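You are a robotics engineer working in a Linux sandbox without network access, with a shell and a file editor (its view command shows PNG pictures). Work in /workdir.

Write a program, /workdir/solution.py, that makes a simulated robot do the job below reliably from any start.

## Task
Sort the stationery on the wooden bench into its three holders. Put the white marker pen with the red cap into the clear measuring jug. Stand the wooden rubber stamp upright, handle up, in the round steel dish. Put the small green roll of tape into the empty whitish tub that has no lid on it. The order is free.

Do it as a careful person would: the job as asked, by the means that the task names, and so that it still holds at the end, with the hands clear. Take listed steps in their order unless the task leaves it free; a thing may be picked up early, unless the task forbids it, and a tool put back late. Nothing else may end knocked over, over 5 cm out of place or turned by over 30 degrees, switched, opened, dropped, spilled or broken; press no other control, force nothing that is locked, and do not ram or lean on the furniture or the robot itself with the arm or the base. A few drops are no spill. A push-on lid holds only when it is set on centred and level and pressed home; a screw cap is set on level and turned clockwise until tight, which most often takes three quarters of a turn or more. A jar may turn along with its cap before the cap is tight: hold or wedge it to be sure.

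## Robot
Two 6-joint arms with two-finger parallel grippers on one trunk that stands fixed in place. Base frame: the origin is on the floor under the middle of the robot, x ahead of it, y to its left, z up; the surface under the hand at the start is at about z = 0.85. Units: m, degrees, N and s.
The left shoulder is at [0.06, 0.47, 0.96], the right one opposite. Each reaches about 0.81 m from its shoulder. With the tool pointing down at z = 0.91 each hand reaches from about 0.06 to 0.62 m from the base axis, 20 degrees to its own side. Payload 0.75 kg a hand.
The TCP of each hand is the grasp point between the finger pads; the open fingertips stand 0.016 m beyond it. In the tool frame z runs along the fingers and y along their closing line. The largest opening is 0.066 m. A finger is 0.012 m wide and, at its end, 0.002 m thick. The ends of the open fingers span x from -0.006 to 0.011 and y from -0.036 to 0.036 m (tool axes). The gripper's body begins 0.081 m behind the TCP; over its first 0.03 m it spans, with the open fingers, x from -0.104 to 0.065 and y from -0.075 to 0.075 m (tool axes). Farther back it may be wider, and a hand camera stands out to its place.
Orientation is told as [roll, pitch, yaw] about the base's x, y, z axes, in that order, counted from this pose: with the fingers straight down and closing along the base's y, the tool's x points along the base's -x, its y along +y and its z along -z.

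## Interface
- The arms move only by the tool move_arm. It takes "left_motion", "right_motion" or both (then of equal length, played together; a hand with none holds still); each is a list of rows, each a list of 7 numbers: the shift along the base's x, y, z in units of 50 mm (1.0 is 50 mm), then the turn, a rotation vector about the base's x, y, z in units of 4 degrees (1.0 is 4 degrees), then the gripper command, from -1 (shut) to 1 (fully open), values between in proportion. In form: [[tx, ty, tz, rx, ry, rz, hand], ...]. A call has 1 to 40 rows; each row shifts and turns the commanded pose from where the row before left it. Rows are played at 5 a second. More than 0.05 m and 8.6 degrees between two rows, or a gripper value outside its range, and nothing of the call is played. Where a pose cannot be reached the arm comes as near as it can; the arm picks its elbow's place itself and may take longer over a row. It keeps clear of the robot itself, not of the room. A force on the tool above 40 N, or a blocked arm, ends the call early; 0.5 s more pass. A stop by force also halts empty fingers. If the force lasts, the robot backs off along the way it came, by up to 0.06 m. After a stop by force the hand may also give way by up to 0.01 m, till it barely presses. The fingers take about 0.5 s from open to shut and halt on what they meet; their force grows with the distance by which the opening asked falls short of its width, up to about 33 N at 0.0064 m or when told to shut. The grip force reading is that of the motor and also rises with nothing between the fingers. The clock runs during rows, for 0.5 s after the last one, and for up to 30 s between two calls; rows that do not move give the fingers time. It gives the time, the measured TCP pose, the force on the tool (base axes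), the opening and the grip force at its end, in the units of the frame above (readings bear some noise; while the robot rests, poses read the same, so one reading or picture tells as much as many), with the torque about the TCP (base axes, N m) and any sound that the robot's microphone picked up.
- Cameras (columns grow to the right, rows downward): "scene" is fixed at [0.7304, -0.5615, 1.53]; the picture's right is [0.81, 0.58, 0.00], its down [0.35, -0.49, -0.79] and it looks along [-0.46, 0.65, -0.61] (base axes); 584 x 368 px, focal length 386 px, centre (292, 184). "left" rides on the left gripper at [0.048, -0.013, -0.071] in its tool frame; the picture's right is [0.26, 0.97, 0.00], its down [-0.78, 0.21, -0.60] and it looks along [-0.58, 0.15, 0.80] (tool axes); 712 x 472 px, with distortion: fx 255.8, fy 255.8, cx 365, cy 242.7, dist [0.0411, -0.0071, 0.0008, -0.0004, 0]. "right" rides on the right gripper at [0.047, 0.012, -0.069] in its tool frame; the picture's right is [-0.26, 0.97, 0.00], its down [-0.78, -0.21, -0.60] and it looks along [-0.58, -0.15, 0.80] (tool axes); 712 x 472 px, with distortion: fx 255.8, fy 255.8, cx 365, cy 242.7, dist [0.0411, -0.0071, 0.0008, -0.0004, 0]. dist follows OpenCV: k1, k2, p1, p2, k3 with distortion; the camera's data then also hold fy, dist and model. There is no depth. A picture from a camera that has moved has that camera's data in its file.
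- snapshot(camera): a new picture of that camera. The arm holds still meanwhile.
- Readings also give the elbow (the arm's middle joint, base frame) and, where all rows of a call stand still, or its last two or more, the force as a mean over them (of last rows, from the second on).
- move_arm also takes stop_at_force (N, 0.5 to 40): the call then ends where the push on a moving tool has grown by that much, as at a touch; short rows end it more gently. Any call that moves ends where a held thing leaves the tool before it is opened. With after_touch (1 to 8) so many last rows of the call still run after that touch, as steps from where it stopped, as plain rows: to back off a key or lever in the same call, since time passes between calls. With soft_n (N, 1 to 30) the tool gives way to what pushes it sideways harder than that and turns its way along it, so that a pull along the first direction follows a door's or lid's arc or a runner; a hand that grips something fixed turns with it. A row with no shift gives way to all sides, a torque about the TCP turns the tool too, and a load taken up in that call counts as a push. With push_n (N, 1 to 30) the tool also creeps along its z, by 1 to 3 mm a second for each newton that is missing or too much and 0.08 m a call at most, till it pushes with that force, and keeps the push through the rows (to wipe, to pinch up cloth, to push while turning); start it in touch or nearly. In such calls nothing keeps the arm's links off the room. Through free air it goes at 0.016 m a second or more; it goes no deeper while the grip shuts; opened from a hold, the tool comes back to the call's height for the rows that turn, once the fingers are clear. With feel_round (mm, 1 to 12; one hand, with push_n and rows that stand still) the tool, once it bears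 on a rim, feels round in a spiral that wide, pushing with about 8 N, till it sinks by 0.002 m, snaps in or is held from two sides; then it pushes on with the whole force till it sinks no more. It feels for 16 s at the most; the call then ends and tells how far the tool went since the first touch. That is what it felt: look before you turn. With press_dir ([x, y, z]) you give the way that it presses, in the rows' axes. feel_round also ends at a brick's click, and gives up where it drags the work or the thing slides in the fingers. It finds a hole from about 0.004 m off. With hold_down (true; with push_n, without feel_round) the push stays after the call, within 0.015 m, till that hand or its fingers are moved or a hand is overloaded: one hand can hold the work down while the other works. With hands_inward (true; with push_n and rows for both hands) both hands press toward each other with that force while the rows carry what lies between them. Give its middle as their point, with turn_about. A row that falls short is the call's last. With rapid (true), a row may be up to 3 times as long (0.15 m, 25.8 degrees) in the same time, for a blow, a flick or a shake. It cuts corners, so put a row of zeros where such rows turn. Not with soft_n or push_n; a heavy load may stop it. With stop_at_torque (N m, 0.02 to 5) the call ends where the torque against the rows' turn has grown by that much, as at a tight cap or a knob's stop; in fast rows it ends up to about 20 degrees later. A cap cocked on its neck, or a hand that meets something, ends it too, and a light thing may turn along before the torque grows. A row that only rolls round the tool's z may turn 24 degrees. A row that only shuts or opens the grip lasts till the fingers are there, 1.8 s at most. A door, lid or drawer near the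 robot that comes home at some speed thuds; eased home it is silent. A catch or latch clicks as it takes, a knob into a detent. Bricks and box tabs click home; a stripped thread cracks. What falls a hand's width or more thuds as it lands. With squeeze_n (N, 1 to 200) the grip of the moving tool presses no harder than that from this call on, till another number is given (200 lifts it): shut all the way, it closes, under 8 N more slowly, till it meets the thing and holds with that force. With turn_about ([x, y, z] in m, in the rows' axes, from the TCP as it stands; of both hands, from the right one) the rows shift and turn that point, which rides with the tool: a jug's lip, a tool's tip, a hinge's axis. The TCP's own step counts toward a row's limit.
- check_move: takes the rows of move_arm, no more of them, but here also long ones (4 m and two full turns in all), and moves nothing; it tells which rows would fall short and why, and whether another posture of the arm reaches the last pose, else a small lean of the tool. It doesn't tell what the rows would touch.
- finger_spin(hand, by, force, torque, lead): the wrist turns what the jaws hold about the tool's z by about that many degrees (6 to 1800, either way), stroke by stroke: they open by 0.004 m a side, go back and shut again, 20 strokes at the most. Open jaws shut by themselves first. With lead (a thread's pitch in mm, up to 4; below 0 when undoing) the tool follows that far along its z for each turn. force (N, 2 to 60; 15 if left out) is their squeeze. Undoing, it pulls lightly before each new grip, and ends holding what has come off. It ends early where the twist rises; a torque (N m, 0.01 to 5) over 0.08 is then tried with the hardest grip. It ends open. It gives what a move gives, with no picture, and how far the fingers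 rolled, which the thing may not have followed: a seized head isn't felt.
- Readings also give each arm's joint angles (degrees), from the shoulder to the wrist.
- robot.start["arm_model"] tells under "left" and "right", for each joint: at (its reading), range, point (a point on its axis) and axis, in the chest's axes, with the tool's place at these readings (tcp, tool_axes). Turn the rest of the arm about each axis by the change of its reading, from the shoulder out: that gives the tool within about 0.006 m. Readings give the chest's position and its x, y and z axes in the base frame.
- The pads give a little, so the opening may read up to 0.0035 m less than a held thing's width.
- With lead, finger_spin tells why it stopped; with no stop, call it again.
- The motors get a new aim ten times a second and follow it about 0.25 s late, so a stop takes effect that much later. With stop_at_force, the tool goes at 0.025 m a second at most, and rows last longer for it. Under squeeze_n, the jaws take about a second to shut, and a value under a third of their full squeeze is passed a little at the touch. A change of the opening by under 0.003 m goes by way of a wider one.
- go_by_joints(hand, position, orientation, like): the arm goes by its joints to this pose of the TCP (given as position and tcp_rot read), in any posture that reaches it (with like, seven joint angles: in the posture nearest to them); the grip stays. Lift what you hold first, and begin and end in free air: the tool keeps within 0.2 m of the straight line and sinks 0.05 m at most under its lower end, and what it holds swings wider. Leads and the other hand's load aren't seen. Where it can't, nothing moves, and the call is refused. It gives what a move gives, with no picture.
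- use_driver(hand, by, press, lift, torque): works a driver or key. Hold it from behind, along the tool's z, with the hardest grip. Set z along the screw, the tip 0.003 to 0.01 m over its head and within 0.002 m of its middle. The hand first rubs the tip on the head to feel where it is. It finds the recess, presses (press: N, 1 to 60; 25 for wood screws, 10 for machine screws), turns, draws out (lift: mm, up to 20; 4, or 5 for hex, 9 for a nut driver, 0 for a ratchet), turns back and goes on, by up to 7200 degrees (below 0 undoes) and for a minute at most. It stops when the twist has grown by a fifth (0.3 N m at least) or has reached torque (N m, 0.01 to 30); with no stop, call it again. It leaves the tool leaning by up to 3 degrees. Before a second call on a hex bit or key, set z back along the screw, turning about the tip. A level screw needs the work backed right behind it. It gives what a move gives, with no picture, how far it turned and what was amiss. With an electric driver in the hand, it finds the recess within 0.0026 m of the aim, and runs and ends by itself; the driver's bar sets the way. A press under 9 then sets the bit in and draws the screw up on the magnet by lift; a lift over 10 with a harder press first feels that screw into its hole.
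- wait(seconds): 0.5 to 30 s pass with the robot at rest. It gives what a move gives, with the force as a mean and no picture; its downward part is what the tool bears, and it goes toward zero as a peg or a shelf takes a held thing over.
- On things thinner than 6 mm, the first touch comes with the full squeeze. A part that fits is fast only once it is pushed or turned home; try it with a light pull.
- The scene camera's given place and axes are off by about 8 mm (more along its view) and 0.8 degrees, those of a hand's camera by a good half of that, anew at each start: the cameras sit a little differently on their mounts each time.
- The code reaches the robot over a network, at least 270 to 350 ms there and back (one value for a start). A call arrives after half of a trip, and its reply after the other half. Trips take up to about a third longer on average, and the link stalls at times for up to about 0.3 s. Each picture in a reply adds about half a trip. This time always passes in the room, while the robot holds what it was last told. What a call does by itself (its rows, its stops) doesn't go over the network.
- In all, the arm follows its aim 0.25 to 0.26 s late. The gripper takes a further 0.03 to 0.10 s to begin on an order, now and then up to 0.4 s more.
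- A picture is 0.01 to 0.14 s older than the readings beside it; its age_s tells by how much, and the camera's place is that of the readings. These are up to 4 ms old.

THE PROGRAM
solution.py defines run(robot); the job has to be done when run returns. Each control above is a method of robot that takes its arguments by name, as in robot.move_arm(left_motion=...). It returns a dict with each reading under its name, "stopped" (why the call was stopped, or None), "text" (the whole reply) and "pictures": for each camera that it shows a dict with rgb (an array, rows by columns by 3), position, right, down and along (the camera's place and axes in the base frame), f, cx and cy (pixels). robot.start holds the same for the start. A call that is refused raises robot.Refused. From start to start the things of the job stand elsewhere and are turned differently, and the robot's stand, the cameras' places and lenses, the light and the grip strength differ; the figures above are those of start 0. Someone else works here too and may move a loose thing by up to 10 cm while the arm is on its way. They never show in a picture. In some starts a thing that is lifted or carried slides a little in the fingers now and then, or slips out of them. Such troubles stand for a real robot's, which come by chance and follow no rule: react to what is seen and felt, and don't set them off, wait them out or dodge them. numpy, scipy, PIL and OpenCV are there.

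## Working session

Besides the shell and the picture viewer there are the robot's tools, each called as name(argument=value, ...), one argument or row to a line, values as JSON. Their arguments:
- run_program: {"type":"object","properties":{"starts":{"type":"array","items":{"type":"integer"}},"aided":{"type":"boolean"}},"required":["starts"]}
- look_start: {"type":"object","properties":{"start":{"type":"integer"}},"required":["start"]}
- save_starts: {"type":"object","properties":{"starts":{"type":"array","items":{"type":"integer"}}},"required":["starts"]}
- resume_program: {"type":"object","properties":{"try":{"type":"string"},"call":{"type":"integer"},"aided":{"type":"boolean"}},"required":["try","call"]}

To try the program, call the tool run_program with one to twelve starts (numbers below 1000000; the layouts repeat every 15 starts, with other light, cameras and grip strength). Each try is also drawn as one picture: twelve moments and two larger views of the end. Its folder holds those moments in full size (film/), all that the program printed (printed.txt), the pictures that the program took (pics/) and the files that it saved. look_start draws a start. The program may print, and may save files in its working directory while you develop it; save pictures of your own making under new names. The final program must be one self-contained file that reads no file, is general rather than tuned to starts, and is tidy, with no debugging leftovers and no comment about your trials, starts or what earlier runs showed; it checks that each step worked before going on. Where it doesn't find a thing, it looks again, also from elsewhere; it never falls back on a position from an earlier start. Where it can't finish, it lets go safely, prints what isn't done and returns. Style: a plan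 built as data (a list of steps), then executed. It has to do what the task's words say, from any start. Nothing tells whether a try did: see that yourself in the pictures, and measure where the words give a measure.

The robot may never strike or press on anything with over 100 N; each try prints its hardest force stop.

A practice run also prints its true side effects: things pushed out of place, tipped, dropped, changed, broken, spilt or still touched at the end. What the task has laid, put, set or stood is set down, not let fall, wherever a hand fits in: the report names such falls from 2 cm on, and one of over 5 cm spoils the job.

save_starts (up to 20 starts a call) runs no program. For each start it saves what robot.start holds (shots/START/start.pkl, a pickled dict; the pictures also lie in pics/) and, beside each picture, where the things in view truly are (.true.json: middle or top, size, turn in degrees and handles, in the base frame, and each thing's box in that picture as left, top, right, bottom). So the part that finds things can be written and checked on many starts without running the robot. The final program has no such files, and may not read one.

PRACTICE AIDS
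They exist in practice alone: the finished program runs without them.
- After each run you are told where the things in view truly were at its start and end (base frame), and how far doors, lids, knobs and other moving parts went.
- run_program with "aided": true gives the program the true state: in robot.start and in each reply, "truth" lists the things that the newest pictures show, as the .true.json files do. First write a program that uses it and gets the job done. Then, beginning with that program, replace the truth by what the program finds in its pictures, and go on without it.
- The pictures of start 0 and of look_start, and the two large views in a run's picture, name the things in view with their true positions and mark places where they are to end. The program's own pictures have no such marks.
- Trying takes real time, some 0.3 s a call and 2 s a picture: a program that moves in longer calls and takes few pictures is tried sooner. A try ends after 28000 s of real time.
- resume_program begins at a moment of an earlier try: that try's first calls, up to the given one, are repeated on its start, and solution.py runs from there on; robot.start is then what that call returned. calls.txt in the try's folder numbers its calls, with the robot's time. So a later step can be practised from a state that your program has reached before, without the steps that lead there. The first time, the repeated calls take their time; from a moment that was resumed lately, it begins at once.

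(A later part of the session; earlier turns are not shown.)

```bash
cd /workdir && cat parts/00_head.py parts/10_geom.py parts/15_shapes.py
```

```text
"""Sort the stationery: marker into the jug, stamp into the dish, tape into the tub.

The arms first photograph the bench. Its wood grain ties these pictures together and
so calibrates the joints and the cameras. Things are then found by fitting their shapes
to the pictures, and each is moved along a grasp and a release that were searched for
reach and clearance. Lengths are in metres, angles in radians unless marked as degrees.
"""
from copy import copy
from dataclasses import dataclass, field
from functools import cache, cached_property

import cv2
import numpy as np
from scipy import ndimage
from scipy.spatial.transform import Rotation

HANDS = ("left", "right")
BENCH_Z = 0.85
UP = np.array([0.0, 0.0, 1.0])
DEG = np.pi / 180
BARRED = 100.0    # the cost of a move that must not be made


class Trouble(Exception):
    """A step did not work."""


# ---------------------------------------------------------------- geometry

def pose(position=(0, 0, 0), axes=np.eye(3)):
    """4x4 poses from positions and rotation matrices (both may be stacked)."""
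    position, axes = np.asarray(position, float), np.asarray(axes, float)
    out = np.zeros(np.broadcast_shapes(position.shape[:-1], axes.shape[:-2]) + (4, 4))
    out[..., :3, :3], out[..., :3, 3], out[..., 3, 3] = axes, position, 1
    return out


def turn(axis, angle):
    """Rotation matrices about the x, y or z axis (0, 1, 2)."""
    angle = np.asarray(angle, float)
    i, j = (axis + 1) % 3, (axis + 2) % 3
    out = np.zeros(angle.shape + (3, 3))
    out[..., axis, axis] = 1
    out[..., i, i] = out[..., j, j] = np.cos(angle)
    out[..., j, i], out[..., i, j] = np.sin(angle), -np.sin(angle)
    return out


def nudge(six):
    """The pose given by a rotation vector and a shift."""
    return pose(six[3:], Rotation.from_rotvec(six[:3]).as_matrix())


def carried(frame, points):
    """Points given in a frame (or in stacked frames), seen from outside it."""
    return points @ np.swapaxes(frame[..., :3, :3], -1, -2) + frame[..., None, :3, 3]


def shifted(frame, by):
    out = np.array(frame)
    out[..., :3, 3] += by
    return out


def rotation_between(first, second):
    """Rotation vectors, in base axes, that turn the first poses into the second."""
    return Rotation.from_matrix(second[..., :3, :3] @ np.swapaxes(first[..., :3, :3], -1, -2)).as_rotvec()


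def line(first, second, count):
    """Poses on the straight way between two poses, both included."""
    part = np.linspace(0, 1, count)[:, None]
    axes = Rotation.from_rotvec(part * rotation_between(first, second)).as_matrix() @ first[:3, :3]
    return pose(first[:3, 3] + part * (second[:3, 3] - first[:3, 3]), axes)


def unit(vector):
    return vector / np.maximum(np.linalg.norm(vector, axis=-1, keepdims=True), 1e-12)


def around(count):
    """Level unit vectors, evenly spread."""
    angle = np.arange(count) * 2 * np.pi / count
    return np.stack([np.cos(angle), np.sin(angle), np.zeros(count)], -1)


TOOL_DOWN = np.diag([-1.0, 1.0, -1.0])


def tool_axes(heading, lean, roll=0.0):
    """The tool with its fingers leaning from straight down toward a heading, rolled about them."""
    return turn(2, heading) @ turn(1, -np.asarray(lean)) @ turn(2, roll) @ TOOL_DOWN


class Kinematics:
    """An arm with a spherical wrist, measured from the robot's own arm model."""

    MOVING = [0, 1, 3, 4, 5, 6]
    WRIST_TO_TOOL = np.array([[0.0, 0, 1], [0, 1, 0], [-1, 0, 0]])
    LEAST_BEND = 16 * DEG

    def __init__(self, start, hand):
        model = start["arm_model"][hand]
        points = np.array(model["point"])
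        upper = points[3] - points[1]
        self.base = pose(points[1] + start["chest position"])
        self.offsets = np.zeros(6)
        self.upper = np.linalg.norm(upper)
        self.fore = np.linalg.norm(points[5] - points[3])
        self.hand = np.linalg.norm(model["tcp"] - points[5])
        outward = np.cross(model["axis"][1], UP)
        self.kink = np.arctan2(upper @ outward, upper[2]) - model["at"][1] * DEG
        mirror = np.sign(model["axis"][0][2])
        self.signs = np.array([mirror, 1, 1, mirror, 1, mirror])
        self.limits = (np.array(model["range"])[self.MOVING] + [5, -5]) * DEG

    @property
    def shoulder(self):
        return self.base[:3, 3]

    def corrected(self, offsets, twist):
        """The same arm with offsets on its joint readings and a slightly displaced base."""
        arm = copy(self)
        arm.offsets, arm.base = offsets, self.base @ nudge(twist)
        return arm

    def links(self, joints):
        """The elbow, the wrist and the tool's pose."""
        q = np.moveaxis((joints + self.offsets) * self.signs, -1, 0)
        swing = self.base[:3, :3] @ turn(2, q[0])
        elbow = self.shoulder + (swing @ turn(1, q[1] + self.kink))[..., 2] * self.upper
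        forearm = swing @ turn(1, q[1] + q[2] - np.pi / 2)
        wrist = elbow + forearm[..., 0] * self.fore
        axes = forearm @ turn(0, q[3]) @ turn(1, q[4]) @ turn(0, q[5]) @ self.WRIST_TO_TOOL
        return elbow, wrist, pose(wrist + axes[..., 2] * self.hand, axes)

    def forward(self, joints):
        return self.links(joints)[2]

    def inverse(self, tool):
        """Joints (elbow up, wrist not flipped) and how far they are inside their limits."""
        tool = np.linalg.inv(self.base) @ tool
        wrist = tool[..., :3, 3] - tool[..., :3, 2] * self.hand
        span = np.linalg.norm(wrist, axis=-1)
        cosine = (span**2 - self.upper**2 - self.fore**2) / (2 * self.upper * self.fore)
        bend = np.arccos(np.clip(cosine, -1, 1))
        lift = np.arctan2(self.fore * np.sin(bend), self.upper + self.fore * np.cos(bend))
        swing = np.arctan2(wrist[..., 1], wrist[..., 0])
        shoulder = np.arccos(wrist[..., 2] / span) - lift - self.kink
        elbow = bend + self.kink
        forearm = turn(2, swing) @ turn(1, shoulder + elbow - np.pi / 2)
        rest = np.swapaxes(forearm, -1, -2) @ tool[..., :3, :3] @ self.WRIST_TO_TOOL.T
        pitch = np.arccos(np.clip(rest[..., 0, 0], -1, 1))
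        joints = self.signs * np.stack([
            swing, shoulder, elbow, np.arctan2(rest[..., 1, 0], -rest[..., 2, 0]),
            pitch, np.arctan2(rest[..., 0, 1], rest[..., 0, 2])], -1) - self.offsets
        room = np.minimum(joints - self.limits[:, 0], self.limits[:, 1] - joints).min(-1)
        stretch = 3 * (np.cos(self.LEAST_BEND) - cosine)
        return joints, np.minimum(room, np.minimum(stretch, pitch - 8 * DEG))


# ---------------------------------------------------------------- shapes

def lathed(*rings, count=32):
    """Corners of a solid of revolution about z, from its (radius, height) rings."""
    return np.vstack([around(count) * radius + UP * z for radius, z in rings])


def block(xs, ys, zs, step=1.0):
    """Points on the faces of a box, no farther apart than step."""
    lines = [np.linspace(low, high, int((high - low) / step) + 2) for low, high in (xs, ys, zs)]
    points = np.stack(np.meshgrid(*lines), -1).reshape(-1, 3)
    return points[((points == points.min(0)) | (points == points.max(0))).any(1)]


def segment_distance(points, first, second):
    first, way = np.asarray(first), np.subtract(second, first)
    offset = points - first
    offset = offset - np.clip(offset @ way / (way @ way), 0, 1)[..., None] * way
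    return np.sqrt(np.einsum("...i,...i", offset, offset))


@dataclass(eq=False)
class Shape:
    """What a thing looks like and what room it takes, in its own frame (z along its axis)."""

    name: str
    pieces: list            # convex pieces as (corners, colour); the first one is searched for
    least_score: float      # of its outline in the pictures, to count as seen
    rests: list = field(default_factory=lambda: [pose()])    # its poses on a level surface
    leanings: list = field(default_factory=list)  # further poses that it takes inside a vessel
    label: np.ndarray = None                      # corners of a grey patch on its +y side
    shells: list = field(default_factory=list)    # (radius, z) to (radius, z), and half thickness
    rods: list = field(default_factory=list)      # point to point, and radius
    is_round: bool = False
    floor: float = None        # of a vessel: the height of its floor
    wall: np.ndarray = None    # of an opaque vessel: the corners of its foot, then those of its rim

    @cached_property
    def corners(self):
        return np.vstack([corners for corners, _ in self.pieces])

    @cached_property
    def middle(self):
        return (self.corners.max(0) + self.corners.min(0)) / 2

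    @cached_property
    def top(self):
        return self.corners[:, 2].max()

    @cached_property
    def spacing(self):
        return np.ptp(self.corners, axis=0).prod() ** (1 / 3) / 20 + 0.003

    def centre(self, frame):
        return carried(frame, self.middle[None])[..., 0, :]

    def contains(self, frame, point):
        """Whether a point lies within the rim of this vessel, seen from above."""
        return np.linalg.norm((point - frame[:3, 3])[:2]) < self.shells[0][1][0]

    def solids(self, frame):
        return [carried(frame, corners) for corners, _ in self.pieces]

    def distance(self, points):
        profile = np.stack([np.hypot(points[..., 0], points[..., 1]), points[..., 2]], -1)
        return np.min([segment_distance(profile, a, b) - half for a, b, half in self.shells]
                      + [segment_distance(points, a, b) - radius for a, b, radius in self.rods], axis=0)


MARKER = Shape(
    "marker",
    [(lathed((0.0095, 0.024), (0.0095, 0.0645), (0.007, 0.0678), count=16), "red"),
     (lathed((0.009, -0.058), (0.009, -0.03), (0.009, -0.005), (0.009, 0.02), count=16), "white"),
     (lathed((0.0068, -0.0665), (0.0078, -0.059), count=16), "red")], 0.35,
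    rests=[pose(UP * 0.009, turn(1, 90 * DEG))],
    leanings=[pose(UP * 0.055, turn(1, tilt * DEG)) for tilt in (40, 140)],
    rods=[((0, 0, -0.06), (0, 0, 0.06), 0.0095)])
STAMP = Shape(
    "stamp",
    [(lathed((0.0072, 0.0485), (0.0135, 0.058), (0.015, 0.066), (0.013, 0.073), (0.009, 0.0775), count=24), "ochre"),
     (lathed((0.0082, 0.02), (0.0072, 0.0485), count=16), "ochre"),
     (block((-0.031, 0.031), (-0.0145, 0.0145), (0.0025, 0.02), 0.018), "ochre")], 0.16,
    rests=[pose(), pose(UP * 0.015, turn(0, 90 * DEG)), pose(UP * 0.034, turn(1, 107 * DEG))],
    leanings=[pose(UP * 0.014, turn(0, 66 * DEG)), pose(UP * 0.03, turn(1, 75 * DEG))],
    label=block((-0.027, 0.027), (0.0145, 0.0145), (0.0055, 0.017)),
    rods=[((0, 0, 0.02), (0, 0, 0.05), 0.008), ((0, 0, 0.063), (0, 0, 0.065), 0.015),
          ((-0.023, -0.006, 0.01), (0.023, -0.006, 0.01), 0.011), ((-0.023, 0.006, 0.01), (0.023, 0.006, 0.01), 0.011)])
TAPE = Shape(
    "tape",
    [(lathed((0.031, 0), (0.031, 0.019)), "green")], 0.4,
    rests=[pose(), pose(UP * 0.031, turn(1, 90 * DEG))],
    shells=[((0.0243, 0.006), (0.0243, 0.013), 0.0068)], is_round=True)
JUG = Shape(
    "jug",
    [(lathed((0.05, 0), (0.0603, 0.1445)), "haze"),
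     (block((0.06, 0.096), (-0.01, 0.01), (0.122, 0.132), 0.012), "haze"),
     (block((0.09, 0.1), (-0.01, 0.01), (0.051, 0.122), 0.022), "haze")], 0.16,
    shells=[((0.0485, 0), (0.0587, 0.1435), 0.0015)],
    rods=[((0.07, 0, 0.122), (0.092, 0, 0.122), 0.012), ((0.092, 0, 0.122), (0.094, 0, 0.05), 0.012),
          ((-0.062, 0, 0.125), (-0.068, 0, 0.141), 0.004)], floor=0.004)
DISH = Shape(
    "dish",
    [(lathed((0.0757, 0.0415)), "grey")], 0.45,
    shells=[((0.058, 0.003), (0.0735, 0.04), 0.002)], is_round=True,
    floor=0.014, wall=lathed((0.06, 0), (0.0757, 0.0415)))
TUB = Shape(
    "tub",
    [(lathed((0.0453, 0), (0.0532, 0.1)), "grey")], 0.45,
    shells=[((0.0443, 0), (0.0515, 0.099), 0.0012)], is_round=True,
    floor=0.0035, wall=lathed((0.0453, 0), (0.0532, 0.1)))
VESSELS = [TUB, DISH, JUG]
THINGS = [TAPE, MARKER, STAMP]

FULL_OPENING = 0.066
# Sections of a finger: z, half its width, and its inner and outer face from where the tip grips.
FINGER = np.array([(0.016, 0.006, 0.0, 0.003), (0.0, 0.0095, 0.002, 0.009), (-0.02, 0.016, 0.003, 0.018),
                   (-0.04, 0.023, 0.005, 0.025), (-0.051, 0.028, 0.006, 0.027), (-0.06, 0.021, 0.005, 0.027),
                   (-0.074, 0.02, 0.005, 0.027)])
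# Boxes in the tool's frame: the fingers' rail, the bracket and the box on it, the motor, the camera.
HAND_BOXES = [((-0.036, 0.021), (-0.076, 0.076), (-0.11, -0.075)),
              ((-0.06, -0.036), (-0.015, 0.015), (-0.135, -0.095)),
              ((-0.122, -0.06), (-0.028, 0.028), (-0.155, -0.081)),
              ((-0.03, 0.03), (-0.035, 0.035), (-0.22, -0.11)),
              ((0.021, 0.065), (-0.03, 0.03), (-0.11, -0.066))]
HAND_POINTS = np.vstack([block(*box, step=0.013) for box in HAND_BOXES])
HAND_POINTS = HAND_POINTS[(HAND_POINTS[:, 2] > -0.1) | (np.arange(len(HAND_POINTS)) % 3 == 0)]
ARM_RADIUS = 0.045


def finger_points(opening, side):
    """Points along the four edges of one finger."""
    z = np.unique(np.concatenate([FINGER[:, 0], np.arange(-0.07, 0.016, 0.006)]))
    half, inner, outer = (np.interp(z, FINGER[::-1, 0], FINGER[::-1, k]) for k in (1, 2, 3))
    return np.vstack([np.column_stack([edge * half, side * (opening / 2 + face), z])
                      for edge in (-1, 1) for face in (inner, outer)])


@cache
def fingers(opening):
    return np.vstack([finger_points(opening, side) for side in (-1, 1)])


def robot_parts(kinematics, joints, opening, own_camera):
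    """Convex solids that cover an arm; its own camera sees only the fingers."""
    elbow, wrist, tool = kinematics.links(joints)
    parts = [finger_points(opening, side) for side in (-1, 1)]
    if own_camera:
        return [carried(tool, part) for part in parts]
    ball = lathed((0.7, -0.7), (1, 0), (0.7, 0.7), count=8) * ARM_RADIUS
    return ([carried(tool, part) for part in parts + [block(*box) for box in HAND_BOXES]]
            + [np.vstack([ball + first, ball + second]) for first, second in ((kinematics.shoulder, elbow), (elbow, wrist))])
```

```bash
cd /workdir && cat parts/20_view.py parts/30_find.py
```

```text
# ---------------------------------------------------------------- pictures and calibration

class View:
    """One picture, with the camera's pose as given and as calibrated."""

    def __init__(self, picture, camera, arms):
        self.camera, self.arms = camera, arms    # arms: each hand's joints and opening
        self.rgb = np.asarray(picture["rgb"])
        self.size = np.array(self.rgb.shape[1::-1])
        self.focal, self.centre = picture["f"], np.array([picture["cx"], picture["cy"]])
        self.lens = np.array(picture.get("dist", np.zeros(5)), float)
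        axes = np.array([picture["right"], picture["down"], picture["along"]], float).T
        self.given = pose(picture["position"], Rotation.from_matrix(axes).as_matrix())
        self.frame = self.given

    @property
    def eye(self):
        return self.frame[:3, 3]

    def project(self, points):
        """Pixels of points; those behind or far beside the camera fall well outside the picture."""
        local = (points - self.eye) @ self.frame[:3, :3]
        depth = np.maximum(local[..., 2], 0.4 * np.hypot(local[..., 0], local[..., 1]) + 1e-9)
        x, y = local[..., 0] / depth, local[..., 1] / depth
        k1, k2, p1, p2 = self.lens[:4]
        r2 = x * x + y * y
        radial = 1 + r2 * (k1 + k2 * r2)
        bent = [x * radial + 2 * p1 * x * y + p2 * (r2 + 2 * x * x),
                y * radial + 2 * p2 * x * y + p1 * (r2 + 2 * y * y)]
        return np.stack(bent, -1) * self.focal + self.centre

    def rays(self, pixels):
        """Directions, in the camera's axes, of pixels."""
        matrix = np.array([[self.focal, 0, self.centre[0]], [0, self.focal, self.centre[1]], [0, 0, 1]])
        flat = cv2.undistortPoints(np.asarray(pixels, float).reshape(-1, 1, 2), matrix, self.lens)[:, 0]
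        return np.column_stack([flat, np.ones(len(flat))])


def sample(layer, pixels):
    """A picture layer at any pixels; zero outside the picture."""
    flat = np.asarray(pixels, np.float32).reshape(-1, 2)
    padded = np.zeros((-(-max(len(flat), 1) // 512) * 512, 2), np.float32)
    padded[:len(flat)] = flat
    values = cv2.remap(layer, padded.reshape(-1, 512, 2), None, cv2.INTER_LINEAR)
    return values.reshape((-1,) + layer.shape[2:])[:len(flat)].reshape(pixels.shape[:-1] + layer.shape[2:])


def on_level(frame, rays, z=BENCH_Z):
    """Where a camera's rays meet a level plane."""
    way = rays @ frame[:3, :3].T
    return frame[:3, 3] + way * ((z - frame[2, 3]) / way[:, 2:])


def bench_grid(step, z=BENCH_Z):
    """Points that cover all of the bench that the arms can reach."""
    x, y = np.meshgrid(np.arange(0.14, 0.9, step), np.arange(-0.6, 0.85, step), indexing="ij")
    return np.stack([x, y, np.full_like(x, z)], -1)


class Calibration:
    """Joint offsets, arm bases and camera mounts, fitted so that the bench's grain coincides in all pictures."""

    PART = {"left": slice(0, 18), "right": slice(18, 36), "scene": slice(36, 42)}
    SPREAD = np.array(([2 * DEG] * 6 + [0.5 * DEG] * 3 + [0.003] * 3 + [0.5 * DEG] * 3 + [0.005] * 3) * 2
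                      + [DEG] * 3 + [0.012] * 3)
    STEP = 0.00125

    def __init__(self, start):
        self.nominal = {hand: Kinematics(start, hand) for hand in HANDS}
        self.values = np.zeros(len(self.SPREAD))
        self.views, self.grains, self.ties = [], [], []
        self.grid = bench_grid(self.STEP).astype(np.float32)
        self.sift = cv2.SIFT_create(nfeatures=2000, contrastThreshold=0.012)

    def arm(self, hand, values=None):
        """The arm as it truly is."""
        own = (self.values if values is None else values)[self.PART[hand]]
        return self.nominal[hand].corrected(own[:6], own[6:12])

    def frame(self, view, values):
        mounted = view.given @ nudge(values[self.PART[view.camera]][-6:])
        if view.camera == "scene":
            return mounted
        joints = view.arms[view.camera][0]
        read = self.nominal[view.camera].forward(joints)
        return self.arm(view.camera, values).forward(joints) @ np.linalg.inv(read) @ mounted

    def place(self, view):
        view.frame = self.frame(view, self.values)

    def grain(self, view):
        """Features of the wood, found in the picture as it would look from straight above."""
        pixels = view.project(self.grid)
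        flat = sample(view.rgb, pixels).astype(np.float32)
        red, green, blue = np.moveaxis(cv2.GaussianBlur(flat, (0, 0), 1.5), -1, 0)
        distance = np.linalg.norm(self.grid - view.eye, axis=-1)
        sharp = distance**2 < 0.005 * view.focal * (view.eye[2] - BENCH_Z)
        wood = sharp & (red > 1.12 * blue) & (red > 45) & (red > green)
        light = np.log(cv2.GaussianBlur(flat.mean(-1), (0, 0), 1) + 10)
        detail = np.clip(128 + 600 * (light - cv2.GaussianBlur(light, (0, 0), 12)), 0, 255).astype(np.uint8)
        found = self.sift.detect(detail, cv2.erode(wood.astype(np.uint8), np.ones((11, 11))))
        upright = [cv2.KeyPoint(*k.pt, k.size, 0, k.response, k.octave) for k in {k.pt: k for k in found}.values()]
        if len(upright) < 20:
            return None
        upright, codes = self.sift.compute(detail, upright)
        spots = sample(self.grid, np.array([k.pt for k in upright]))
        return view.rays(view.project(spots)), codes

    def tie(self, first, second):
        """Indices of the features that two pictures share."""
        spots = [on_level(self.views[i].frame, self.grains[i][0])[:, :2].astype(np.float32) for i in (first, second)]
        pairs = cv2.BFMatcher().knnMatch(self.grains[first][1], self.grains[second][1], k=2)
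        pairs = np.array([(a.queryIdx, a.trainIdx) for a, b in pairs if a.distance < 0.85 * b.distance], int)
        pairs = pairs.reshape(-1, 2)
        pairs = pairs[np.linalg.norm(spots[0][pairs[:, 0]] - spots[1][pairs[:, 1]], axis=1) < 0.09]
        if len(pairs) < 15:
            return pairs[:0]
        _, agree = cv2.findHomography(spots[0][pairs[:, 0]], spots[1][pairs[:, 1]], cv2.RANSAC, 0.002)
        pairs = pairs[agree.ravel() > 0]
        return pairs[::len(pairs) // 60 + 1] if len(pairs) >= 15 else pairs[:0]

    def add(self, view):
        """Tie a picture to the earlier ones."""
        self.place(view)
        grain = self.grain(view)
        if grain is None:
            return
        self.views.append(view)
        self.grains.append(grain)
        new = len(self.views) - 1
        for old in range(new):
            pairs = self.tie(new, old)
            if len(pairs):
                self.ties.append((new, old, grain[0][pairs[:, 0]], self.grains[old][0][pairs[:, 1]]))

    def misfit(self, values):
        """Pixel errors of all tied features."""
        frames = [self.frame(view, values) for view in self.views]
        errors = []
        for first, second, rays, others in self.ties:
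            spots = (on_level(frames[first], rays) + on_level(frames[second], others)) / 2
            for index, seen in ((first, rays), (second, others)):
                local = (spots - frames[index][:3, 3]) @ frames[index][:3, :3]
                errors.append((local[:, :2] / local[:, 2:] - seen[:, :2]).ravel() * self.views[index].focal)
        return np.concatenate(errors)

    def solve(self):
        """Fit all values; returns the median error in pixels."""
        if not self.ties:
            return np.inf
        for tolerance in (8, 4, 2, 1, 0.5, 0.5):
            errors = self.misfit(self.values)
            slopes = np.array([self.misfit(self.values + step) - errors for step in np.eye(len(self.values)) * 1e-6])
            slopes /= 1e-6
            weighted = slopes * 0.05 / (1 + (errors / tolerance) ** 2)
            self.values = self.values - np.linalg.solve(weighted @ slopes.T + np.diag(self.SPREAD**-2),
                                                        weighted @ errors + self.values / self.SPREAD**2)
        for view in self.views:
            self.place(view)
        return np.median(abs(self.misfit(self.values)))

    def tied_pictures(self, camera):
        return len({i for tie in self.ties for i in tie[:2] if self.views[i].camera == camera})


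# ---------------------------------------------------------------- finding things

def ramp(values, low, high):
    return np.clip((values - low) / (high - low), 0, 1).astype(np.float32)


def tints(rgb):
    """Warmth, greenness and lightness of each pixel, on a logarithmic scale."""
    red, green, blue = np.moveaxis(np.log(cv2.GaussianBlur(rgb.astype(np.float32), (0, 0), 0.7) + 6), -1, 0)
    return np.dstack([red - blue, green - 0.55 * red - 0.45 * blue, (red + green + blue) / 3])


def wood_tint(views):
    """The usual tints of the bench in these pictures of one camera."""
    spots = bench_grid(0.01)[8:55, 25:-25].reshape(-1, 3)
    seen = np.vstack([sample(tints(view.rgb), view.project(spots)) for view in views])
    return np.median(seen[(seen[:, 0] > 0.25) & (seen[:, 2] > 4.3)], axis=0)


def covered(view, solids):
    """The mask of the pixels that convex solids take up."""
    mask = np.zeros(view.rgb.shape[:2], np.float32)
    for corners in solids:
        if ((corners - view.eye) @ view.frame[:3, 2]).max() > 0:
            cv2.fillConvexPoly(mask, cv2.convexHull(np.round(view.project(corners)).astype(np.int32)), 1)
    return mask


class Sight:
    """A calibrated picture as layers of the colours that matter, each beside the mask of what is not hidden."""

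    def __init__(self, view, wood, robot_parts):
        self.view = view
        margin = 5 if view.camera == "scene" else 13
        self.free = 1 - cv2.dilate(covered(view, robot_parts), np.ones((margin, margin)))
        self.tints = tints(view.rgb) - wood
        self.layers = {}

    def without(self, hidden):
        """The same picture with more of it hidden."""
        sight = copy(self)
        sight.free, sight.layers = self.free * (1 - cv2.dilate(hidden, np.ones((3, 3)))), {}
        return sight

    def layer(self, colour):
        if colour not in self.layers:
            warmth, greenness, lightness = np.moveaxis(self.tints, -1, 0)
            red, grey = ramp(-greenness, 0.15, 0.4), ramp(-warmth, 0.07, 0.32)
            values = {"red": lambda: red,
                      "green": lambda: ramp(greenness, 0.12, 0.37),
                      "grey": lambda: grey,
                      "white": lambda: grey * ramp(lightness, -0.7, -0.2),
                      "haze": lambda: ramp(-warmth, -0.1, 0.3),
                      "ochre": lambda: ramp(warmth, 0, 0.4) * (1 - red)}[colour]()
            free = self.free
            if colour == "haze":
                free = free * cv2.erode(np.float32(warmth > -0.42), np.ones((3, 3)))
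            self.layers[colour] = np.dstack([values * free, free])
        return self.layers[colour]

    def look_up(self, colour, points):
        return sample(self.layer(colour), self.view.project(points))


def search(cost, middle, spread, rounds, count=160):
    """Cross-entropy search for the values of least cost; returns them and that cost."""
    random = np.random.default_rng(0)
    best, spread = np.array(middle, float), np.diag(spread)
    for _ in range(rounds):
        tries = np.vstack([best, middle + random.normal(size=(count, len(best))) @ spread])
        costs = cost(tries)
        elite = tries[np.argsort(costs)[:count // 8]]
        best, middle = elite[0], elite.mean(0)
        spread = np.linalg.cholesky(0.85 * np.cov(elite.T) + 0.15 * spread.T @ spread + 1e-14 * np.eye(len(best))).T
    return best, costs.min()


def outlines(shape, frame, view):
    """For each piece its colour, points on its outline, and their pixels and outward normals."""
    hulls, pieces = [], shape.pieces
    if shape.label is not None and unit(view.eye - frame[:3, 3]) @ frame[:3, 1] > 0.3:
        pieces = pieces + [(shape.label, "grey")]
    for corners, colour in pieces:
        points = carried(frame, corners)
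        pixels = view.project(points)
        order = cv2.convexHull(pixels.astype(np.float32), returnPoints=False)[:, 0]
        edges = pixels[np.roll(order, -1)] - pixels[order]
        hulls.append((colour, points[order], pixels[order], edges, unit(edges[:, ::-1] * [1, -1])))
    for colour, points, pixels, edges, normals in hulls:
        lengths = np.linalg.norm(edges, axis=1)
        depth = np.linalg.norm(points.mean(0) - view.eye)
        count = int(np.clip(lengths.sum() * depth / view.focal / shape.spacing, 8, 100))
        marks = np.interp((np.arange(count) + 0.5) / count * lengths.sum(),
                          np.concatenate([[0], np.cumsum(lengths)]), np.arange(len(lengths) + 1))
        edge, part = marks.astype(int), (marks % 1)[:, None]
        spots = points[edge] * (1 - part) + points[(edge + 1) % len(points)] * part
        beside = pixels[edge] + edges[edge] * part + 1.5 * normals[edge]
        bare = np.ones(count, bool)
        for other_colour, _, others, _, other_normals in hulls:
            if others is not pixels and other_colour == colour:
                bare &= ((beside[:, None] - others) * other_normals).sum(-1).max(1) > 0
        if bare.any():
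            yield colour, spots[bare], normals[edge][bare]


class Contrasts:
    """How well each bit of a shape's outline parts its colour from the rest, also when shifted a little."""

    HALF = 8

    def __init__(self, shape, frame, sights, reach):
        self.pivot = carried(frame, shape.corners).mean(0)
        steps = np.arange(-3 * self.HALF, 3 * self.HALF) + 0.5
        profiles, slopes, weights = [np.zeros((0, 4 * self.HALF + 1))], [np.zeros((0, 6))], [np.zeros(0)]
        self.seen = 0.0
        for sight in sights:
            view = sight.view
            if (abs(view.project(self.pivot) - view.size / 2) > 0.7 * view.size).any():
                continue
            free = []
            for colour, points, normals in outlines(shape, frame, view):
                pixels = view.project(points + np.vstack([np.zeros(3), np.eye(3) * 1e-5])[:, None])
                pull = ((pixels[1:] - pixels[0]) * normals).sum(-1).T / 1e-5
                scale = np.linalg.norm(pull, axis=1)
                step = np.maximum(scale * reach, 2) / self.HALF
                strip = sample(sight.layer(colour), pixels[0][:, None] + (normals * step[:, None])[:, None] * steps[:, None])
                sums = np.pad(np.cumsum(strip, axis=1), ((0, 0), (1, 0), (0, 0)))
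                means = (sums[:, self.HALF:] - sums[:, :-self.HALF]) / self.HALF
                inner, outer = means[:, :-self.HALF], means[:, self.HALF:]
                weight = np.sqrt(scale)
                profiles.append((inner[..., 0] * outer[..., 1] - outer[..., 0] * inner[..., 1]) * weight[:, None])
                slopes.append(np.hstack([np.cross(points - self.pivot, pull), pull]) / step[:, None])
                free.append(inner[:, 2 * self.HALF, 1] * outer[:, 2 * self.HALF, 1])
                weights.append(weight * free[-1])
            self.seen += np.concatenate(free).mean()
        self.profiles, self.slopes = np.vstack(profiles), np.vstack(slopes)
        self.weight = np.concatenate(weights).sum() + 1e-9

    def scores(self, twists):
        at = np.clip(twists @ self.slopes.T + 2 * self.HALF, 0, 4 * self.HALF - 1e-6)
        index = at.astype(int) + np.arange(len(self.slopes)) * self.profiles.shape[1]
        low, high = self.profiles.take(index), self.profiles.take(index + 1)
        return (low + (high - low) * (at % 1)).sum(1) / self.weight

    def moved(self, frame, twist):
        return pose(self.pivot) @ nudge(twist) @ pose(-self.pivot) @ frame


@dataclass
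class Sighting:
    frame: np.ndarray
    score: float    # mean contrast along the outline
    seen: float     # in how many pictures' worth the outline is in view

    @property
    def merit(self):
        return self.score * min(self.seen, 1)


def fit(shape, frame, sights, freedom, reaches=(0.012, 0.008, 0.004, 0.002)):
    """Move a shape along the given twists (turn and shift, one a row) until its outline fits."""
    for reach in reaches:
        contrasts = Contrasts(shape, frame, sights, reach)
        steps, _ = search(lambda tries: 0.001 * (tries**2).sum(1) - contrasts.scores(tries @ freedom * reach),
                          np.zeros(len(freedom)), np.full(len(freedom), 0.8), rounds=len(freedom) + 1, count=96)
        frame = contrasts.moved(frame, steps @ freedom * reach)
    contrasts = Contrasts(shape, frame, sights, 0.004)
    return Sighting(frame, contrasts.scores(np.zeros((1, 6)))[0], contrasts.seen)


def on_the_level(shape):
    """The twists that are open to a thing that rests on a level surface."""
    return np.eye(6)[[3, 4, 2]] * [[1], [1], [0.01 if shape.is_round else 20]]


def likely_spots(shape, rest, sights, grid, count):
    """Points of the grid round which the shape's first piece stands out: where it is widest, and its foot if tall."""
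    corners, colour = shape.pieces[0]
    corners = carried(rest, corners)
    middle = (corners.max(0) + corners.min(0)) / 2 * [1, 1, 0]
    widths = np.linalg.norm((corners - middle)[:, :2], axis=1)
    sections = [(corners[widths > 0.995 * widths.max(), 2].max(), np.ptp(corners[:, :2], axis=0).min() / 2, widths.max())]
    if np.ptp(corners[:, 2]) > 0.08:
        sections.append((0, widths.min(), widths.min()))
    step, band = grid[1, 0, 0] - grid[0, 0, 0], 0.011
    stands_out = np.inf
    for height, inner, outer in sections:
        seen = sum(sight.look_up(colour, grid + UP * height) for sight in sights)
        cells = int((outer + band) / step)
        radius = np.hypot(*np.mgrid[-cells:cells + 1, -cells:cells + 1]) * step
        inside, outside = (cv2.filter2D(seen, -1, (ring / ring.sum()).astype(np.float32)) for ring in
                           ((radius > inner - band) & (radius <= inner), (radius > outer) & (radius <= outer + band)))
        contrast = inside[..., 0] / (inside[..., 1] + 1e-3) - outside[..., 0] / (outside[..., 1] + 1e-3)
        stands_out = np.minimum(stands_out, contrast * np.minimum(inside[..., 1], outside[..., 1]).clip(0) ** 0.7)
    peaks = stands_out == ndimage.maximum_filter(stands_out, int(0.04 / step))
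    return grid[peaks][np.argsort(-stands_out[peaks])[:count]], middle


def best_turned(shape, rest, spot, sights):
    """The shape at rest, turned about its first piece so that the others stand out best."""
    frames = pose(spot, turn(2, np.arange(60) * 6 * DEG)) @ rest
    agreement = np.zeros(len(frames))
    for corners, colour in shape.pieces[1:]:
        middle, size = corners.mean(0), np.ptp(corners, axis=0)
        cores = [carried(frames, middle + (corners - middle) * np.where(size == size.max(), 0.7, part))
                 for part in (0.6, 1.9)]
        for sight in sights:
            inside, outside = (sight.look_up(colour, points).mean(1) for points in cores)
            agreement += size.max() * (inside[:, 0] * outside[:, 1] - outside[:, 0] * inside[:, 1])
    return frames[np.argmax(agreement)]


def refined(shape, rough, sights, freedom):
    """The best of some rough fits, after a finer fit of the likeliest."""
    frames = [found.frame for found in sorted(rough, key=lambda found: -found.merit)[:3]]
    if shape.label is not None:
        frames += [frame @ pose(axes=turn(2, np.pi)) for frame in frames]
    return max((fit(shape, frame, sights, freedom, (0.008, 0.004, 0.002)) for frame in frames),
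               key=lambda found: found.merit)


def find(shape, sights, grid, rests, count, freedom):
    """The best fit of a shape that rests anywhere on the grid."""
    rough = []
    for rest in rests:
        spots, middle = likely_spots(shape, rest, sights, grid, count)
        for spot in spots:
            frame = best_turned(shape, shifted(rest, -middle), spot, sights)
            rough.append(fit(shape, frame, sights, on_the_level(shape), (0.012, 0.006)))
    return refined(shape, rough, sights, freedom)
```

```bash
cd /workdir && cat parts/40_plan.py parts/50_arm.py parts/55_watch.py
```

```text
# ---------------------------------------------------------------- planning grasps and releases

@dataclass(eq=False)
class Hold:
    """One way to grip a thing, from any side of its axis."""

    grip: np.ndarray    # the tool's pose in the thing's frame
    width: float        # between the shut fingers
    wide: float         # opening on the way to the thing
    loose: float        # opening that lets it go
    cost: float = 0.0

    @cached_property
    def grips(self):
        return pose(axes=turn(2, np.arange(24) * 15 * DEG)) @ self.grip


def gripping(point, tilt, depth):
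    """The tool, tilted from above about its closing line, with this point so far beyond its TCP."""
    return pose(point, turn(1, tilt * DEG) @ TOOL_DOWN) @ pose((0, 0, -depth))


HOLDS = {
    MARKER: [Hold(pose(axes=turn(0, end)) @ gripping((0, 0, 0.042), tilt, 0.0105), 0.018, 0.05, 0.03)
             for end in (0, np.pi) for tilt in (-75, -65, -55, 55, 65, 75)]
            + [Hold(gripping((0, 0, along), tilt, 0.0105), 0.018, 0.044, 0.03)
               for along in (-0.025, 0.025) for tilt in (-115, -90, -65, 65, 90, 115)],
    STAMP: [Hold(gripping((0, 0, 0.065), tilt, 0.003), 0.03, 0.064, 0.052)
            for tilt in (-115, -90, -65, -55, -45, -30, -15, 0, 15, 30, 60, 90, 115)],
    TAPE: [Hold(gripping((0, side * 0.0243, 0.012), tilt, 0.0105), 0.0135, 0.036, 0.023, abs(tilt) / 40)
           for side in (-1, 1) for tilt in (-30, -15, 0, 15)]
          + [Hold(pose((0, 0, 0.0095), turn(0, 90 * DEG)) @ gripping((0, 0, 0.02), 0, 0.003), 0.019, 0.05, 0.029)],
}


@dataclass
class Berth:
    """Where a thing is to be set down."""

    floor: np.ndarray   # the middle of it
    rim: float          # height of what the thing has to be lifted over
    settled: float      # height of the thing's middle once it has come to rest
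    lean: float = 0.0   # how far the tool may lean, if the thing may arrive in any attitude
    axes: np.ndarray = None    # else the thing's axes, but for a turn about the vertical


@dataclass
class Release:
    way: np.ndarray     # tool poses, from where the thing is let go up to clear of the rim
    cost: float
    values: np.ndarray


def crowding(clearance):
    """The cost of the points' clearances (last axis); it rises steeply toward a touch."""
    short = (np.maximum(0.01 - clearance, 0) / 0.004) ** 2
    return short.max(-1) + 0.01 * short.sum(-1) + BARRED * (clearance.min(-1) < 0.002)


def strain(room):
    """The cost of joints that near their limits."""
    return (np.maximum(0.12 - room, 0) / 0.08) ** 2 + BARRED * (room < 0)


class Layout:
    """Where the things stand, and the moves that keep clear of them."""

    HOVER = 0.07

    def __init__(self, frames=()):
        self.frames = dict(frames)

    def without(self, shape):
        return Layout((other, frame) for other, frame in self.frames.items() if other is not shape)

    def room(self, points, reach=0.03):
        """Distances of points from the nearest thing, up to reach."""
        room = np.full(points.shape[:-1], reach)
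        for shape, frame in self.frames.items():
            corners = carried(frame, shape.corners)
            low, high = corners.min(0) - reach, corners.max(0) + reach
            near = points[..., 2] < high[2]
            for axis in (0, 1):
                near &= (points[..., axis] > low[axis]) & (points[..., axis] < high[axis])
            if near.any():
                room[near] = np.minimum(room[near], shape.distance((points[near] - frame[:3, 3]) @ frame[:3, :3]))
        return room

    def clearance(self, arm, joints, opening):
        """Clearances of points all over an arm; its body also keeps above the tools lying on the bench."""
        elbow, wrist, tool = arm.links(joints)
        tips = carried(tool, fingers(opening))
        body = carried(tool, HAND_POINTS)
        limb = elbow[..., None, :] + np.linspace(0, 1, 12)[:, None] * (wrist - elbow)[..., None, :]
        upper_arm = np.linalg.norm(body[..., ::8, :2] - arm.shoulder[:2], axis=-1) - 0.085
        return np.concatenate([
            np.minimum(self.room(tips), 4 * (tips[..., 2] - BENCH_Z) + 0.008),
            np.minimum(self.room(body, 0.035) - 0.005, (body[..., 2] - BENCH_Z - 0.01) / 3),
            np.minimum(self.room(limb, 0.08), limb[..., 2] - BENCH_Z) - ARM_RADIUS, upper_arm], -1)

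    def hover(self, grasp):
        return grasp @ pose((0, 0, -self.HOVER))

    def vessel_at(self, point):
        return next((vessel for vessel in VESSELS
                     if vessel in self.frames and vessel.contains(self.frames[vessel], point)), None)

    def grasp_costs(self, arm, grasps, opening):
        """What it costs to come down to each of these tool poses and to lift from it."""
        joints, room = arm.inverse(np.stack([grasps, grasps @ pose((0, 0, -0.03)), self.hover(grasps),
                                             shifted(grasps, UP * 0.05)]))
        costs = strain(room.min(0)) + 0.1 * (joints[0, :, 3]**2 + 0.3 * joints[0, :, 5]**2)
        costs += BARRED * ((abs(joints - joints[0]).max((0, 2)) > 40 * DEG) | (grasps[:, 2, 2] > -0.3))
        able = costs < BARRED
        if able.any():
            costs[able] += crowding(np.hstack(self.clearance(arm, joints[:, able], opening)))
        return costs

    def release(self, arm, shape, held, opening, berth, near=None):
        """The best way to bring a held thing down into a berth, searched afresh or near earlier values."""
        corners, grip = shape.corners - shape.middle, np.linalg.inv(held @ pose(shape.middle))
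        axes = TOOL_DOWN @ held[:3, :3] if berth.axes is None else berth.axes
        across = unit(np.cross(berth.floor - arm.shoulder, UP))
        stations = np.array([0, 0.25, 0.5, 0.75, 1])[:, None, None]

        def ways(tries):
            """A try: shift on the floor, drop, lean, turn about the vertical, and further lean on the way up."""
            drop, turned = abs(tries[:, 2]), turn(2, tries[:, 5])
            leaning = Rotation.from_rotvec(tries[:, 3:6] * [berth.lean, berth.lean, 0]).as_matrix() @ axes
            height = drop - (leaning[:, 2] @ corners.T).min(1)
            low = pose(berth.floor, turned) @ pose(np.column_stack([tries[:, :2], height]), leaning)
            rise = np.maximum(berth.rim + 0.025 - drop, 0.03)[:, None] * UP
            bow = Rotation.from_rotvec((stations**2 * tries[:, 6:] * across).reshape(-1, 3)).as_matrix()
            return pose(low[:, :3, 3] + stations * rise, bow.reshape(5, -1, 3, 3) @ low[:, :3, :3]), height

        def cost(tries):
            frames, height = ways(tries)
            tools = frames @ grip
            joints, room = arm.inverse(tools)
            fall = np.maximum(height - berth.settled, 0)
            costs = (strain(room.min(0)) + 0.05 * (joints[0, :, 3]**2 + 0.3 * joints[0, :, 5]**2)
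                     + BARRED * (abs(np.diff(joints, axis=0)).max((0, 2)) > 25 * DEG)
                     + (fall / 0.014)**2 + (tries[:, 2] / 0.02)**2
                     + 0.1 * (tries[:, 3:5]**2).sum(1) + ((tries[:, :2] / 0.03)**2).sum(1)**2 + 3 * tries[:, 6]**2)
            able = costs < max(BARRED, np.quantile(costs, 0.3))
            passing = np.concatenate([carried(tools[1:4, able], fingers(opening)[::2]),
                                      carried(frames[1:4, able], corners[::3])], -2)
            costs[able] += crowding(np.hstack([self.clearance(arm, joints[0, able], opening), *self.room(passing),
                                               self.room(carried(frames[0, able], corners)) + 0.001]))
            return np.where(able, costs, costs + 10 * BARRED)

        spread = np.array([0.006, 0.006, 0.007, 0.3, 0.3, 0.3, 0.1]) * (1 if near is None else 0.3)
        if near is None:
            tries = np.random.default_rng(0).uniform(-1, 1, (1200, 7)) * [0.02, 0.02, 0.06, 1, 1, np.pi, 0.25]
            tries[:, 6] += 0.25
            near = tries[np.argmin(cost(tries))]
        values, least = search(cost, near, spread, rounds=18, count=80)
        return Release(ways(values[None])[0][:, 0] @ grip, least, values)

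    def route(self, arm, start, goal, opening, load):
        """Joints on a way between two postures, raised at the shoulder as far as the things below demand."""
        def path(first, last):
            corners = np.array([start, start - first * np.eye(6)[1], goal - last * np.eye(6)[1], goal])
            return np.vstack([np.linspace(a, b, count, endpoint=False)
                              for a, b, count in zip(corners, corners[1:], (4, 24, 4))] + [goal])

        def cost(joints):
            tools = arm.forward(joints)
            low = carried(tools, np.vstack([fingers(opening)[::4], load]))
            clearance = np.hstack([self.clearance(arm, joints, opening), self.room(low), low[..., 2] - BENCH_Z - 0.035])
            shifts = np.gradient(tools[:, :3, 3], axis=0)
            steps = np.linalg.norm(shifts, axis=1) + 0.1 * abs(np.gradient(joints, axis=0)).max(1)
            short = np.maximum(0.025 - clearance.min(1), 0)
            below = np.maximum(BENCH_Z + JUG.top + 0.03 - tools[:, 2, 3], 0)
            return (steps @ (1 + (short / 0.004)**2 + BARRED * (short > 0.02))
                    + np.hypot(*shifts.T[:2]) @ (below / 0.04)**2 + BARRED * (joints[:, 1].min() < arm.limits[1, 0]))

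        rises = np.array([0, 7, 15, 25, 38]) * DEG
        return min((path(first, last) for first in rises for last in rises), key=cost)

    def viewpoints(self, arm, target, distance, count=3):
        """Postures in which the hand's camera sees a spot: the steepest first, then from other sides."""
        heading, lean, roll = np.mgrid[0:360:30, 0:60:15, 0:360:30].reshape(3, -1) * DEG
        tools = pose(target, tool_axes(heading, lean, roll)) @ pose((0, 0, -distance))
        joints, room = arm.inverse(tools)
        able = (room > 0.12) & (abs(joints[:, 3]) < 80 * DEG) & (abs(joints[:, 5]) < 110 * DEG)
        able[able] = self.clearance(arm, joints[able], FULL_OPENING).min(-1) > 0.025
        joints, ways = joints[able], tools[able, :3, 2]
        appeal, chosen = -ways[:, 2] - 0.003 * (joints[:, [3, 5]]**2).sum(1), []
        for _ in range(min(count, len(joints))):
            chosen.append(appeal.argmax())
            appeal = np.linalg.norm(ways[:, None] - ways[chosen], axis=-1).min(1)
        return joints[chosen]


# ---------------------------------------------------------------- moving the arms

class Arm:
    """Moves one arm through its joint angles, making up for the friction in them."""

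    def __init__(self, robot, hand, calibration):
        self.robot, self.hand, self.calibration = robot, hand, calibration
        self.nominal = calibration.nominal[hand]
        self.grip = 1.0
        self.take(robot.start)
        self.command = self.joints

    def take(self, reply):
        self.joints = np.array(reply[self.hand + "_joint angles"])[Kinematics.MOVING] * DEG
        self.opening = reply[self.hand + "_gripper_width"]

    @property
    def kinematics(self):
        return self.calibration.arm(self.hand)

    @property
    def tool(self):
        return self.kinematics.forward(self.joints)

    def slack(self, joints):
        """How far friction leaves each reading above its command: after turning up, and after turning down."""
        reach = np.hypot(*(self.nominal.links(joints)[1] - self.nominal.shoulder)[:2])
        return np.array([[-0.15, 0.3, 0.0, -0.2, -0.25, -0.2],
                         [0.15, 0.5 + 4.4 * reach, 0.3 + 1.3 * reach, 0.2, 0.25, 0.2]]) * DEG

    def play(self, commands):
        """Command these joint angles, one row each."""
        poses = self.nominal.forward(np.vstack([self.command, commands]))
        steps = np.hstack([np.diff(poses[:, :3, 3], axis=0) / 0.05,
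                           rotation_between(poses[:-1], poses[1:]) / (4 * DEG)])
        rows = []
        for step in steps:
            parts = int(max(np.linalg.norm(step[:3]) / 0.95, np.linalg.norm(step[3:]) / 2.1)) + 1
            rows += [[*(step / parts).tolist(), self.grip]] * parts
        for first in range(0, len(rows), 40):
            reply = self.robot.move_arm(**{self.hand + "_motion": rows[first:first + 40]})
            self.take(reply)
            if reply["stopped"]:
                self.command = self.joints - self.slack(self.joints).mean(0)
                raise Trouble(f"the {self.hand} arm stopped: {reply['stopped']}")
        self.command = commands[-1]

    def glide(self, path, speed):
        """Follow a path of joint angles at about this speed, easing in and out."""
        path = np.vstack([self.joints, path])
        lengths = np.maximum(np.linalg.norm(np.diff(self.nominal.forward(path)[:, :3, 3], axis=0), axis=1),
                             0.2 * abs(np.diff(path, axis=0)).max(1))
        way = np.concatenate([[0], np.cumsum(lengths + 1e-9)])
        count = int(5 * way[-1] / speed) + 3
        pace = np.minimum(np.minimum(np.arange(1, count + 1), np.arange(count, 0, -1) - 0.5), 3)
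        marks = way[-1] * np.concatenate([[0], np.cumsum(pace)]) / pace.sum()
        aims = np.column_stack([np.interp(marks, way, column) for column in path.T])
        commands = [self.command]
        for before, aim in zip(aims, aims[1:]):
            high, low = aim - self.slack(aim)
            commands.append(np.where(aim > before + 1e-4, high,
                                     np.where(aim < before - 1e-4, low, np.clip(commands[-1], low, high))))
        self.play(np.array(commands[1:]))
        high, low = self.joints - self.slack(self.joints)
        last, went = aims[-1] - aims[-4], self.joints - aims[0]
        self.command = np.where((last > 1e-3) & (went > 0.003), high,
                                np.where((last < -1e-3) & (went < -0.003), low, np.clip(self.command, low, high)))

    def follow(self, tools, speed=0.06):
        """Take the tool through these poses on straight lines."""
        tools = [self.tool, *tools]
        joints, room = self.kinematics.inverse(np.vstack([line(a, b, 7)[1:] for a, b in zip(tools, tools[1:])]))
        if room.min() < -0.06 or abs(np.diff(np.vstack([self.joints, joints]), axis=0)).max() > 30 * DEG:
            raise Trouble(f"the {self.hand} arm cannot follow a straight way")
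        self.glide(joints, speed)

    def set_opening(self, opening):
        self.grip = float(np.clip(2 * opening / FULL_OPENING - 1, -1, 1))
        self.play(np.array([self.command] * 3))


# ---------------------------------------------------------------- keeping track of things

ANY_WAY = np.diag([12, 12, 20, 1, 1, 0.7])


def distance_between(shape, first, second):
    """How far a thing has moved between two poses."""
    corners = np.zeros((1, 3)) if shape in VESSELS else shape.middle[None] if shape.is_round else shape.corners
    return np.linalg.norm(carried(first, corners) - carried(second, corners), axis=1).max()


def patch(spot, half, z):
    """A level square of points round a spot."""
    x, y = np.mgrid[-half:half:0.004, -half:half:0.004]
    return np.stack([x + spot[0], y + spot[1], np.full_like(x, z)], -1)


def unblocked(sights, layout, shape, spot):
    """The pictures without the vessels that stand before a spot; a vessel that it lies in shows its mouth."""
    result = []
    for sight in sights:
        view = sight.view
        hidden = np.zeros_like(sight.free)
        for other, frame in layout.frames.items():
            if other is shape or other.wall is None:
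                continue
            wall = carried(frame, other.wall)
            if other.contains(frame, spot):
                hidden += covered(view, [wall]) * (1 - covered(view, [wall[len(wall) // 2:]]))
            elif shape is JUG or np.hypot(*(frame[:3, 3] - view.eye)[:2]) < np.hypot(*(spot - view.eye)[:2]):
                hidden += covered(view, [wall])
        result.append(sight.without(hidden.clip(0, 1)))
    return result


def find_on_bench(shape, sights, layout):
    if shape is JUG:
        sights = unblocked(sights, layout, shape, np.zeros(3))
    found = find(shape, sights, bench_grid(0.004), shape.rests, 6, on_the_level(shape))
    if shape is JUG or shape in THINGS and layout.vessel_at(shape.centre(found.frame)) is None:
        sights = unblocked(sights, layout, shape, found.frame[:3, 3])
        return fit(shape, found.frame, sights, on_the_level(shape), (0.004, 0.002))
    return found


def find_in(vessel, thing, sights, layout):
    """The best fit of a thing inside a vessel, in any attitude."""
    frame = layout.frames[vessel]
    sights = unblocked(sights, layout, thing, frame[:3, 3])
    found = find(thing, sights, patch(frame[:3, 3], 0.08, BENCH_Z + vessel.floor), thing.rests + thing.leanings, 2, ANY_WAY)
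    return found if vessel.contains(frame, thing.centre(found.frame)) else Sighting(found.frame, 0, found.seen)


def track(shape, sights, layout):
    """Follow a thing from where it last stood: its sighting, which is poor if it is hidden or gone."""
    frame = layout.frames[shape]
    sights = unblocked(sights, layout, shape, frame[:3, 3])
    if shape in THINGS and layout.vessel_at(shape.centre(frame)):
        return fit(shape, frame, sights, ANY_WAY, (0.004, 0.002))
    stayed = fit(shape, frame, sights, on_the_level(shape), (0.006, 0.003, 0.002))
    if stayed.seen < 0.4:
        return stayed
    rest = min(shape.rests, key=lambda rest: np.linalg.norm(abs(rest[2, :3]) - abs(frame[2, :3])))
    moved = find(shape, sights, patch(frame[:3, 3], 0.2, BENCH_Z), [rest], 3, on_the_level(shape))
    return moved if moved.merit > max(shape.least_score, 1.3 * stayed.score) else stayed


def in_the_fingers(shape, held, tool, sights):
    """Where a held thing is: as before, unless it has plainly slid or swung about the line between the pads."""
    x, y, z = tool[:3, :3].T
    pads = tool[:3, 3] + 0.008 * z
    lever = carried(tool @ held, shape.corners).mean(0) - pads
    freedom = np.array([[0, 0, 0, *0.5 * x], [0, 0, 0, *0.5 * z], [0, 0, 0, *0.2 * y],
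                        [*15 * y, *15 * np.cross(y, lever)], [*3 * x, *3 * np.cross(x, lever)], [*3 * z, *3 * np.cross(z, lever)]])
    stayed = fit(shape, tool @ held, sights, freedom, (0.002,))
    swings = pose(pads, tool[:3, :3] @ turn(1, np.radians([0, -18, 18, -40, 40]))) @ pose((0, 0, -0.008)) @ held
    slid = refined(shape, [fit(shape, frame, sights, freedom, (0.012, 0.006)) for frame in swings], sights, freedom)
    return slid if slid.merit > max(0.7 * shape.least_score, stayed.score + 0.08) else Sighting(tool @ held, stayed.score, stayed.seen)


def bare_spots(sights, layout):
    """Spots near the robot, and between the things, with nothing but wood round them."""
    grid = bench_grid(0.01)
    strange = []
    for sight in sights:
        pixels = sight.view.project(grid)
        unlike_wood = ramp(abs(sample(sight.tints, pixels)[..., :2] / [0.3, 0.15]).max(-1), 0.6, 1.2)
        strange.append(np.where(sample(sight.free, pixels) > 0.9, unlike_wood, np.nan))
    strange = np.ma.median(np.ma.masked_invalid(strange), axis=0).filled(1)
    spots, clutter = grid[::4, ::4], ndimage.uniform_filter(strange, 13)[::4, ::4]
    sides = [frame[1, 3] for frame in layout.frames.values()]
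    return spots[(clutter < 0.08) & (abs(spots[..., 0] - 0.4) < 0.11)
                 & (spots[..., 1] > min(sides, default=0)) & (spots[..., 1] < max(sides, default=0))]
```

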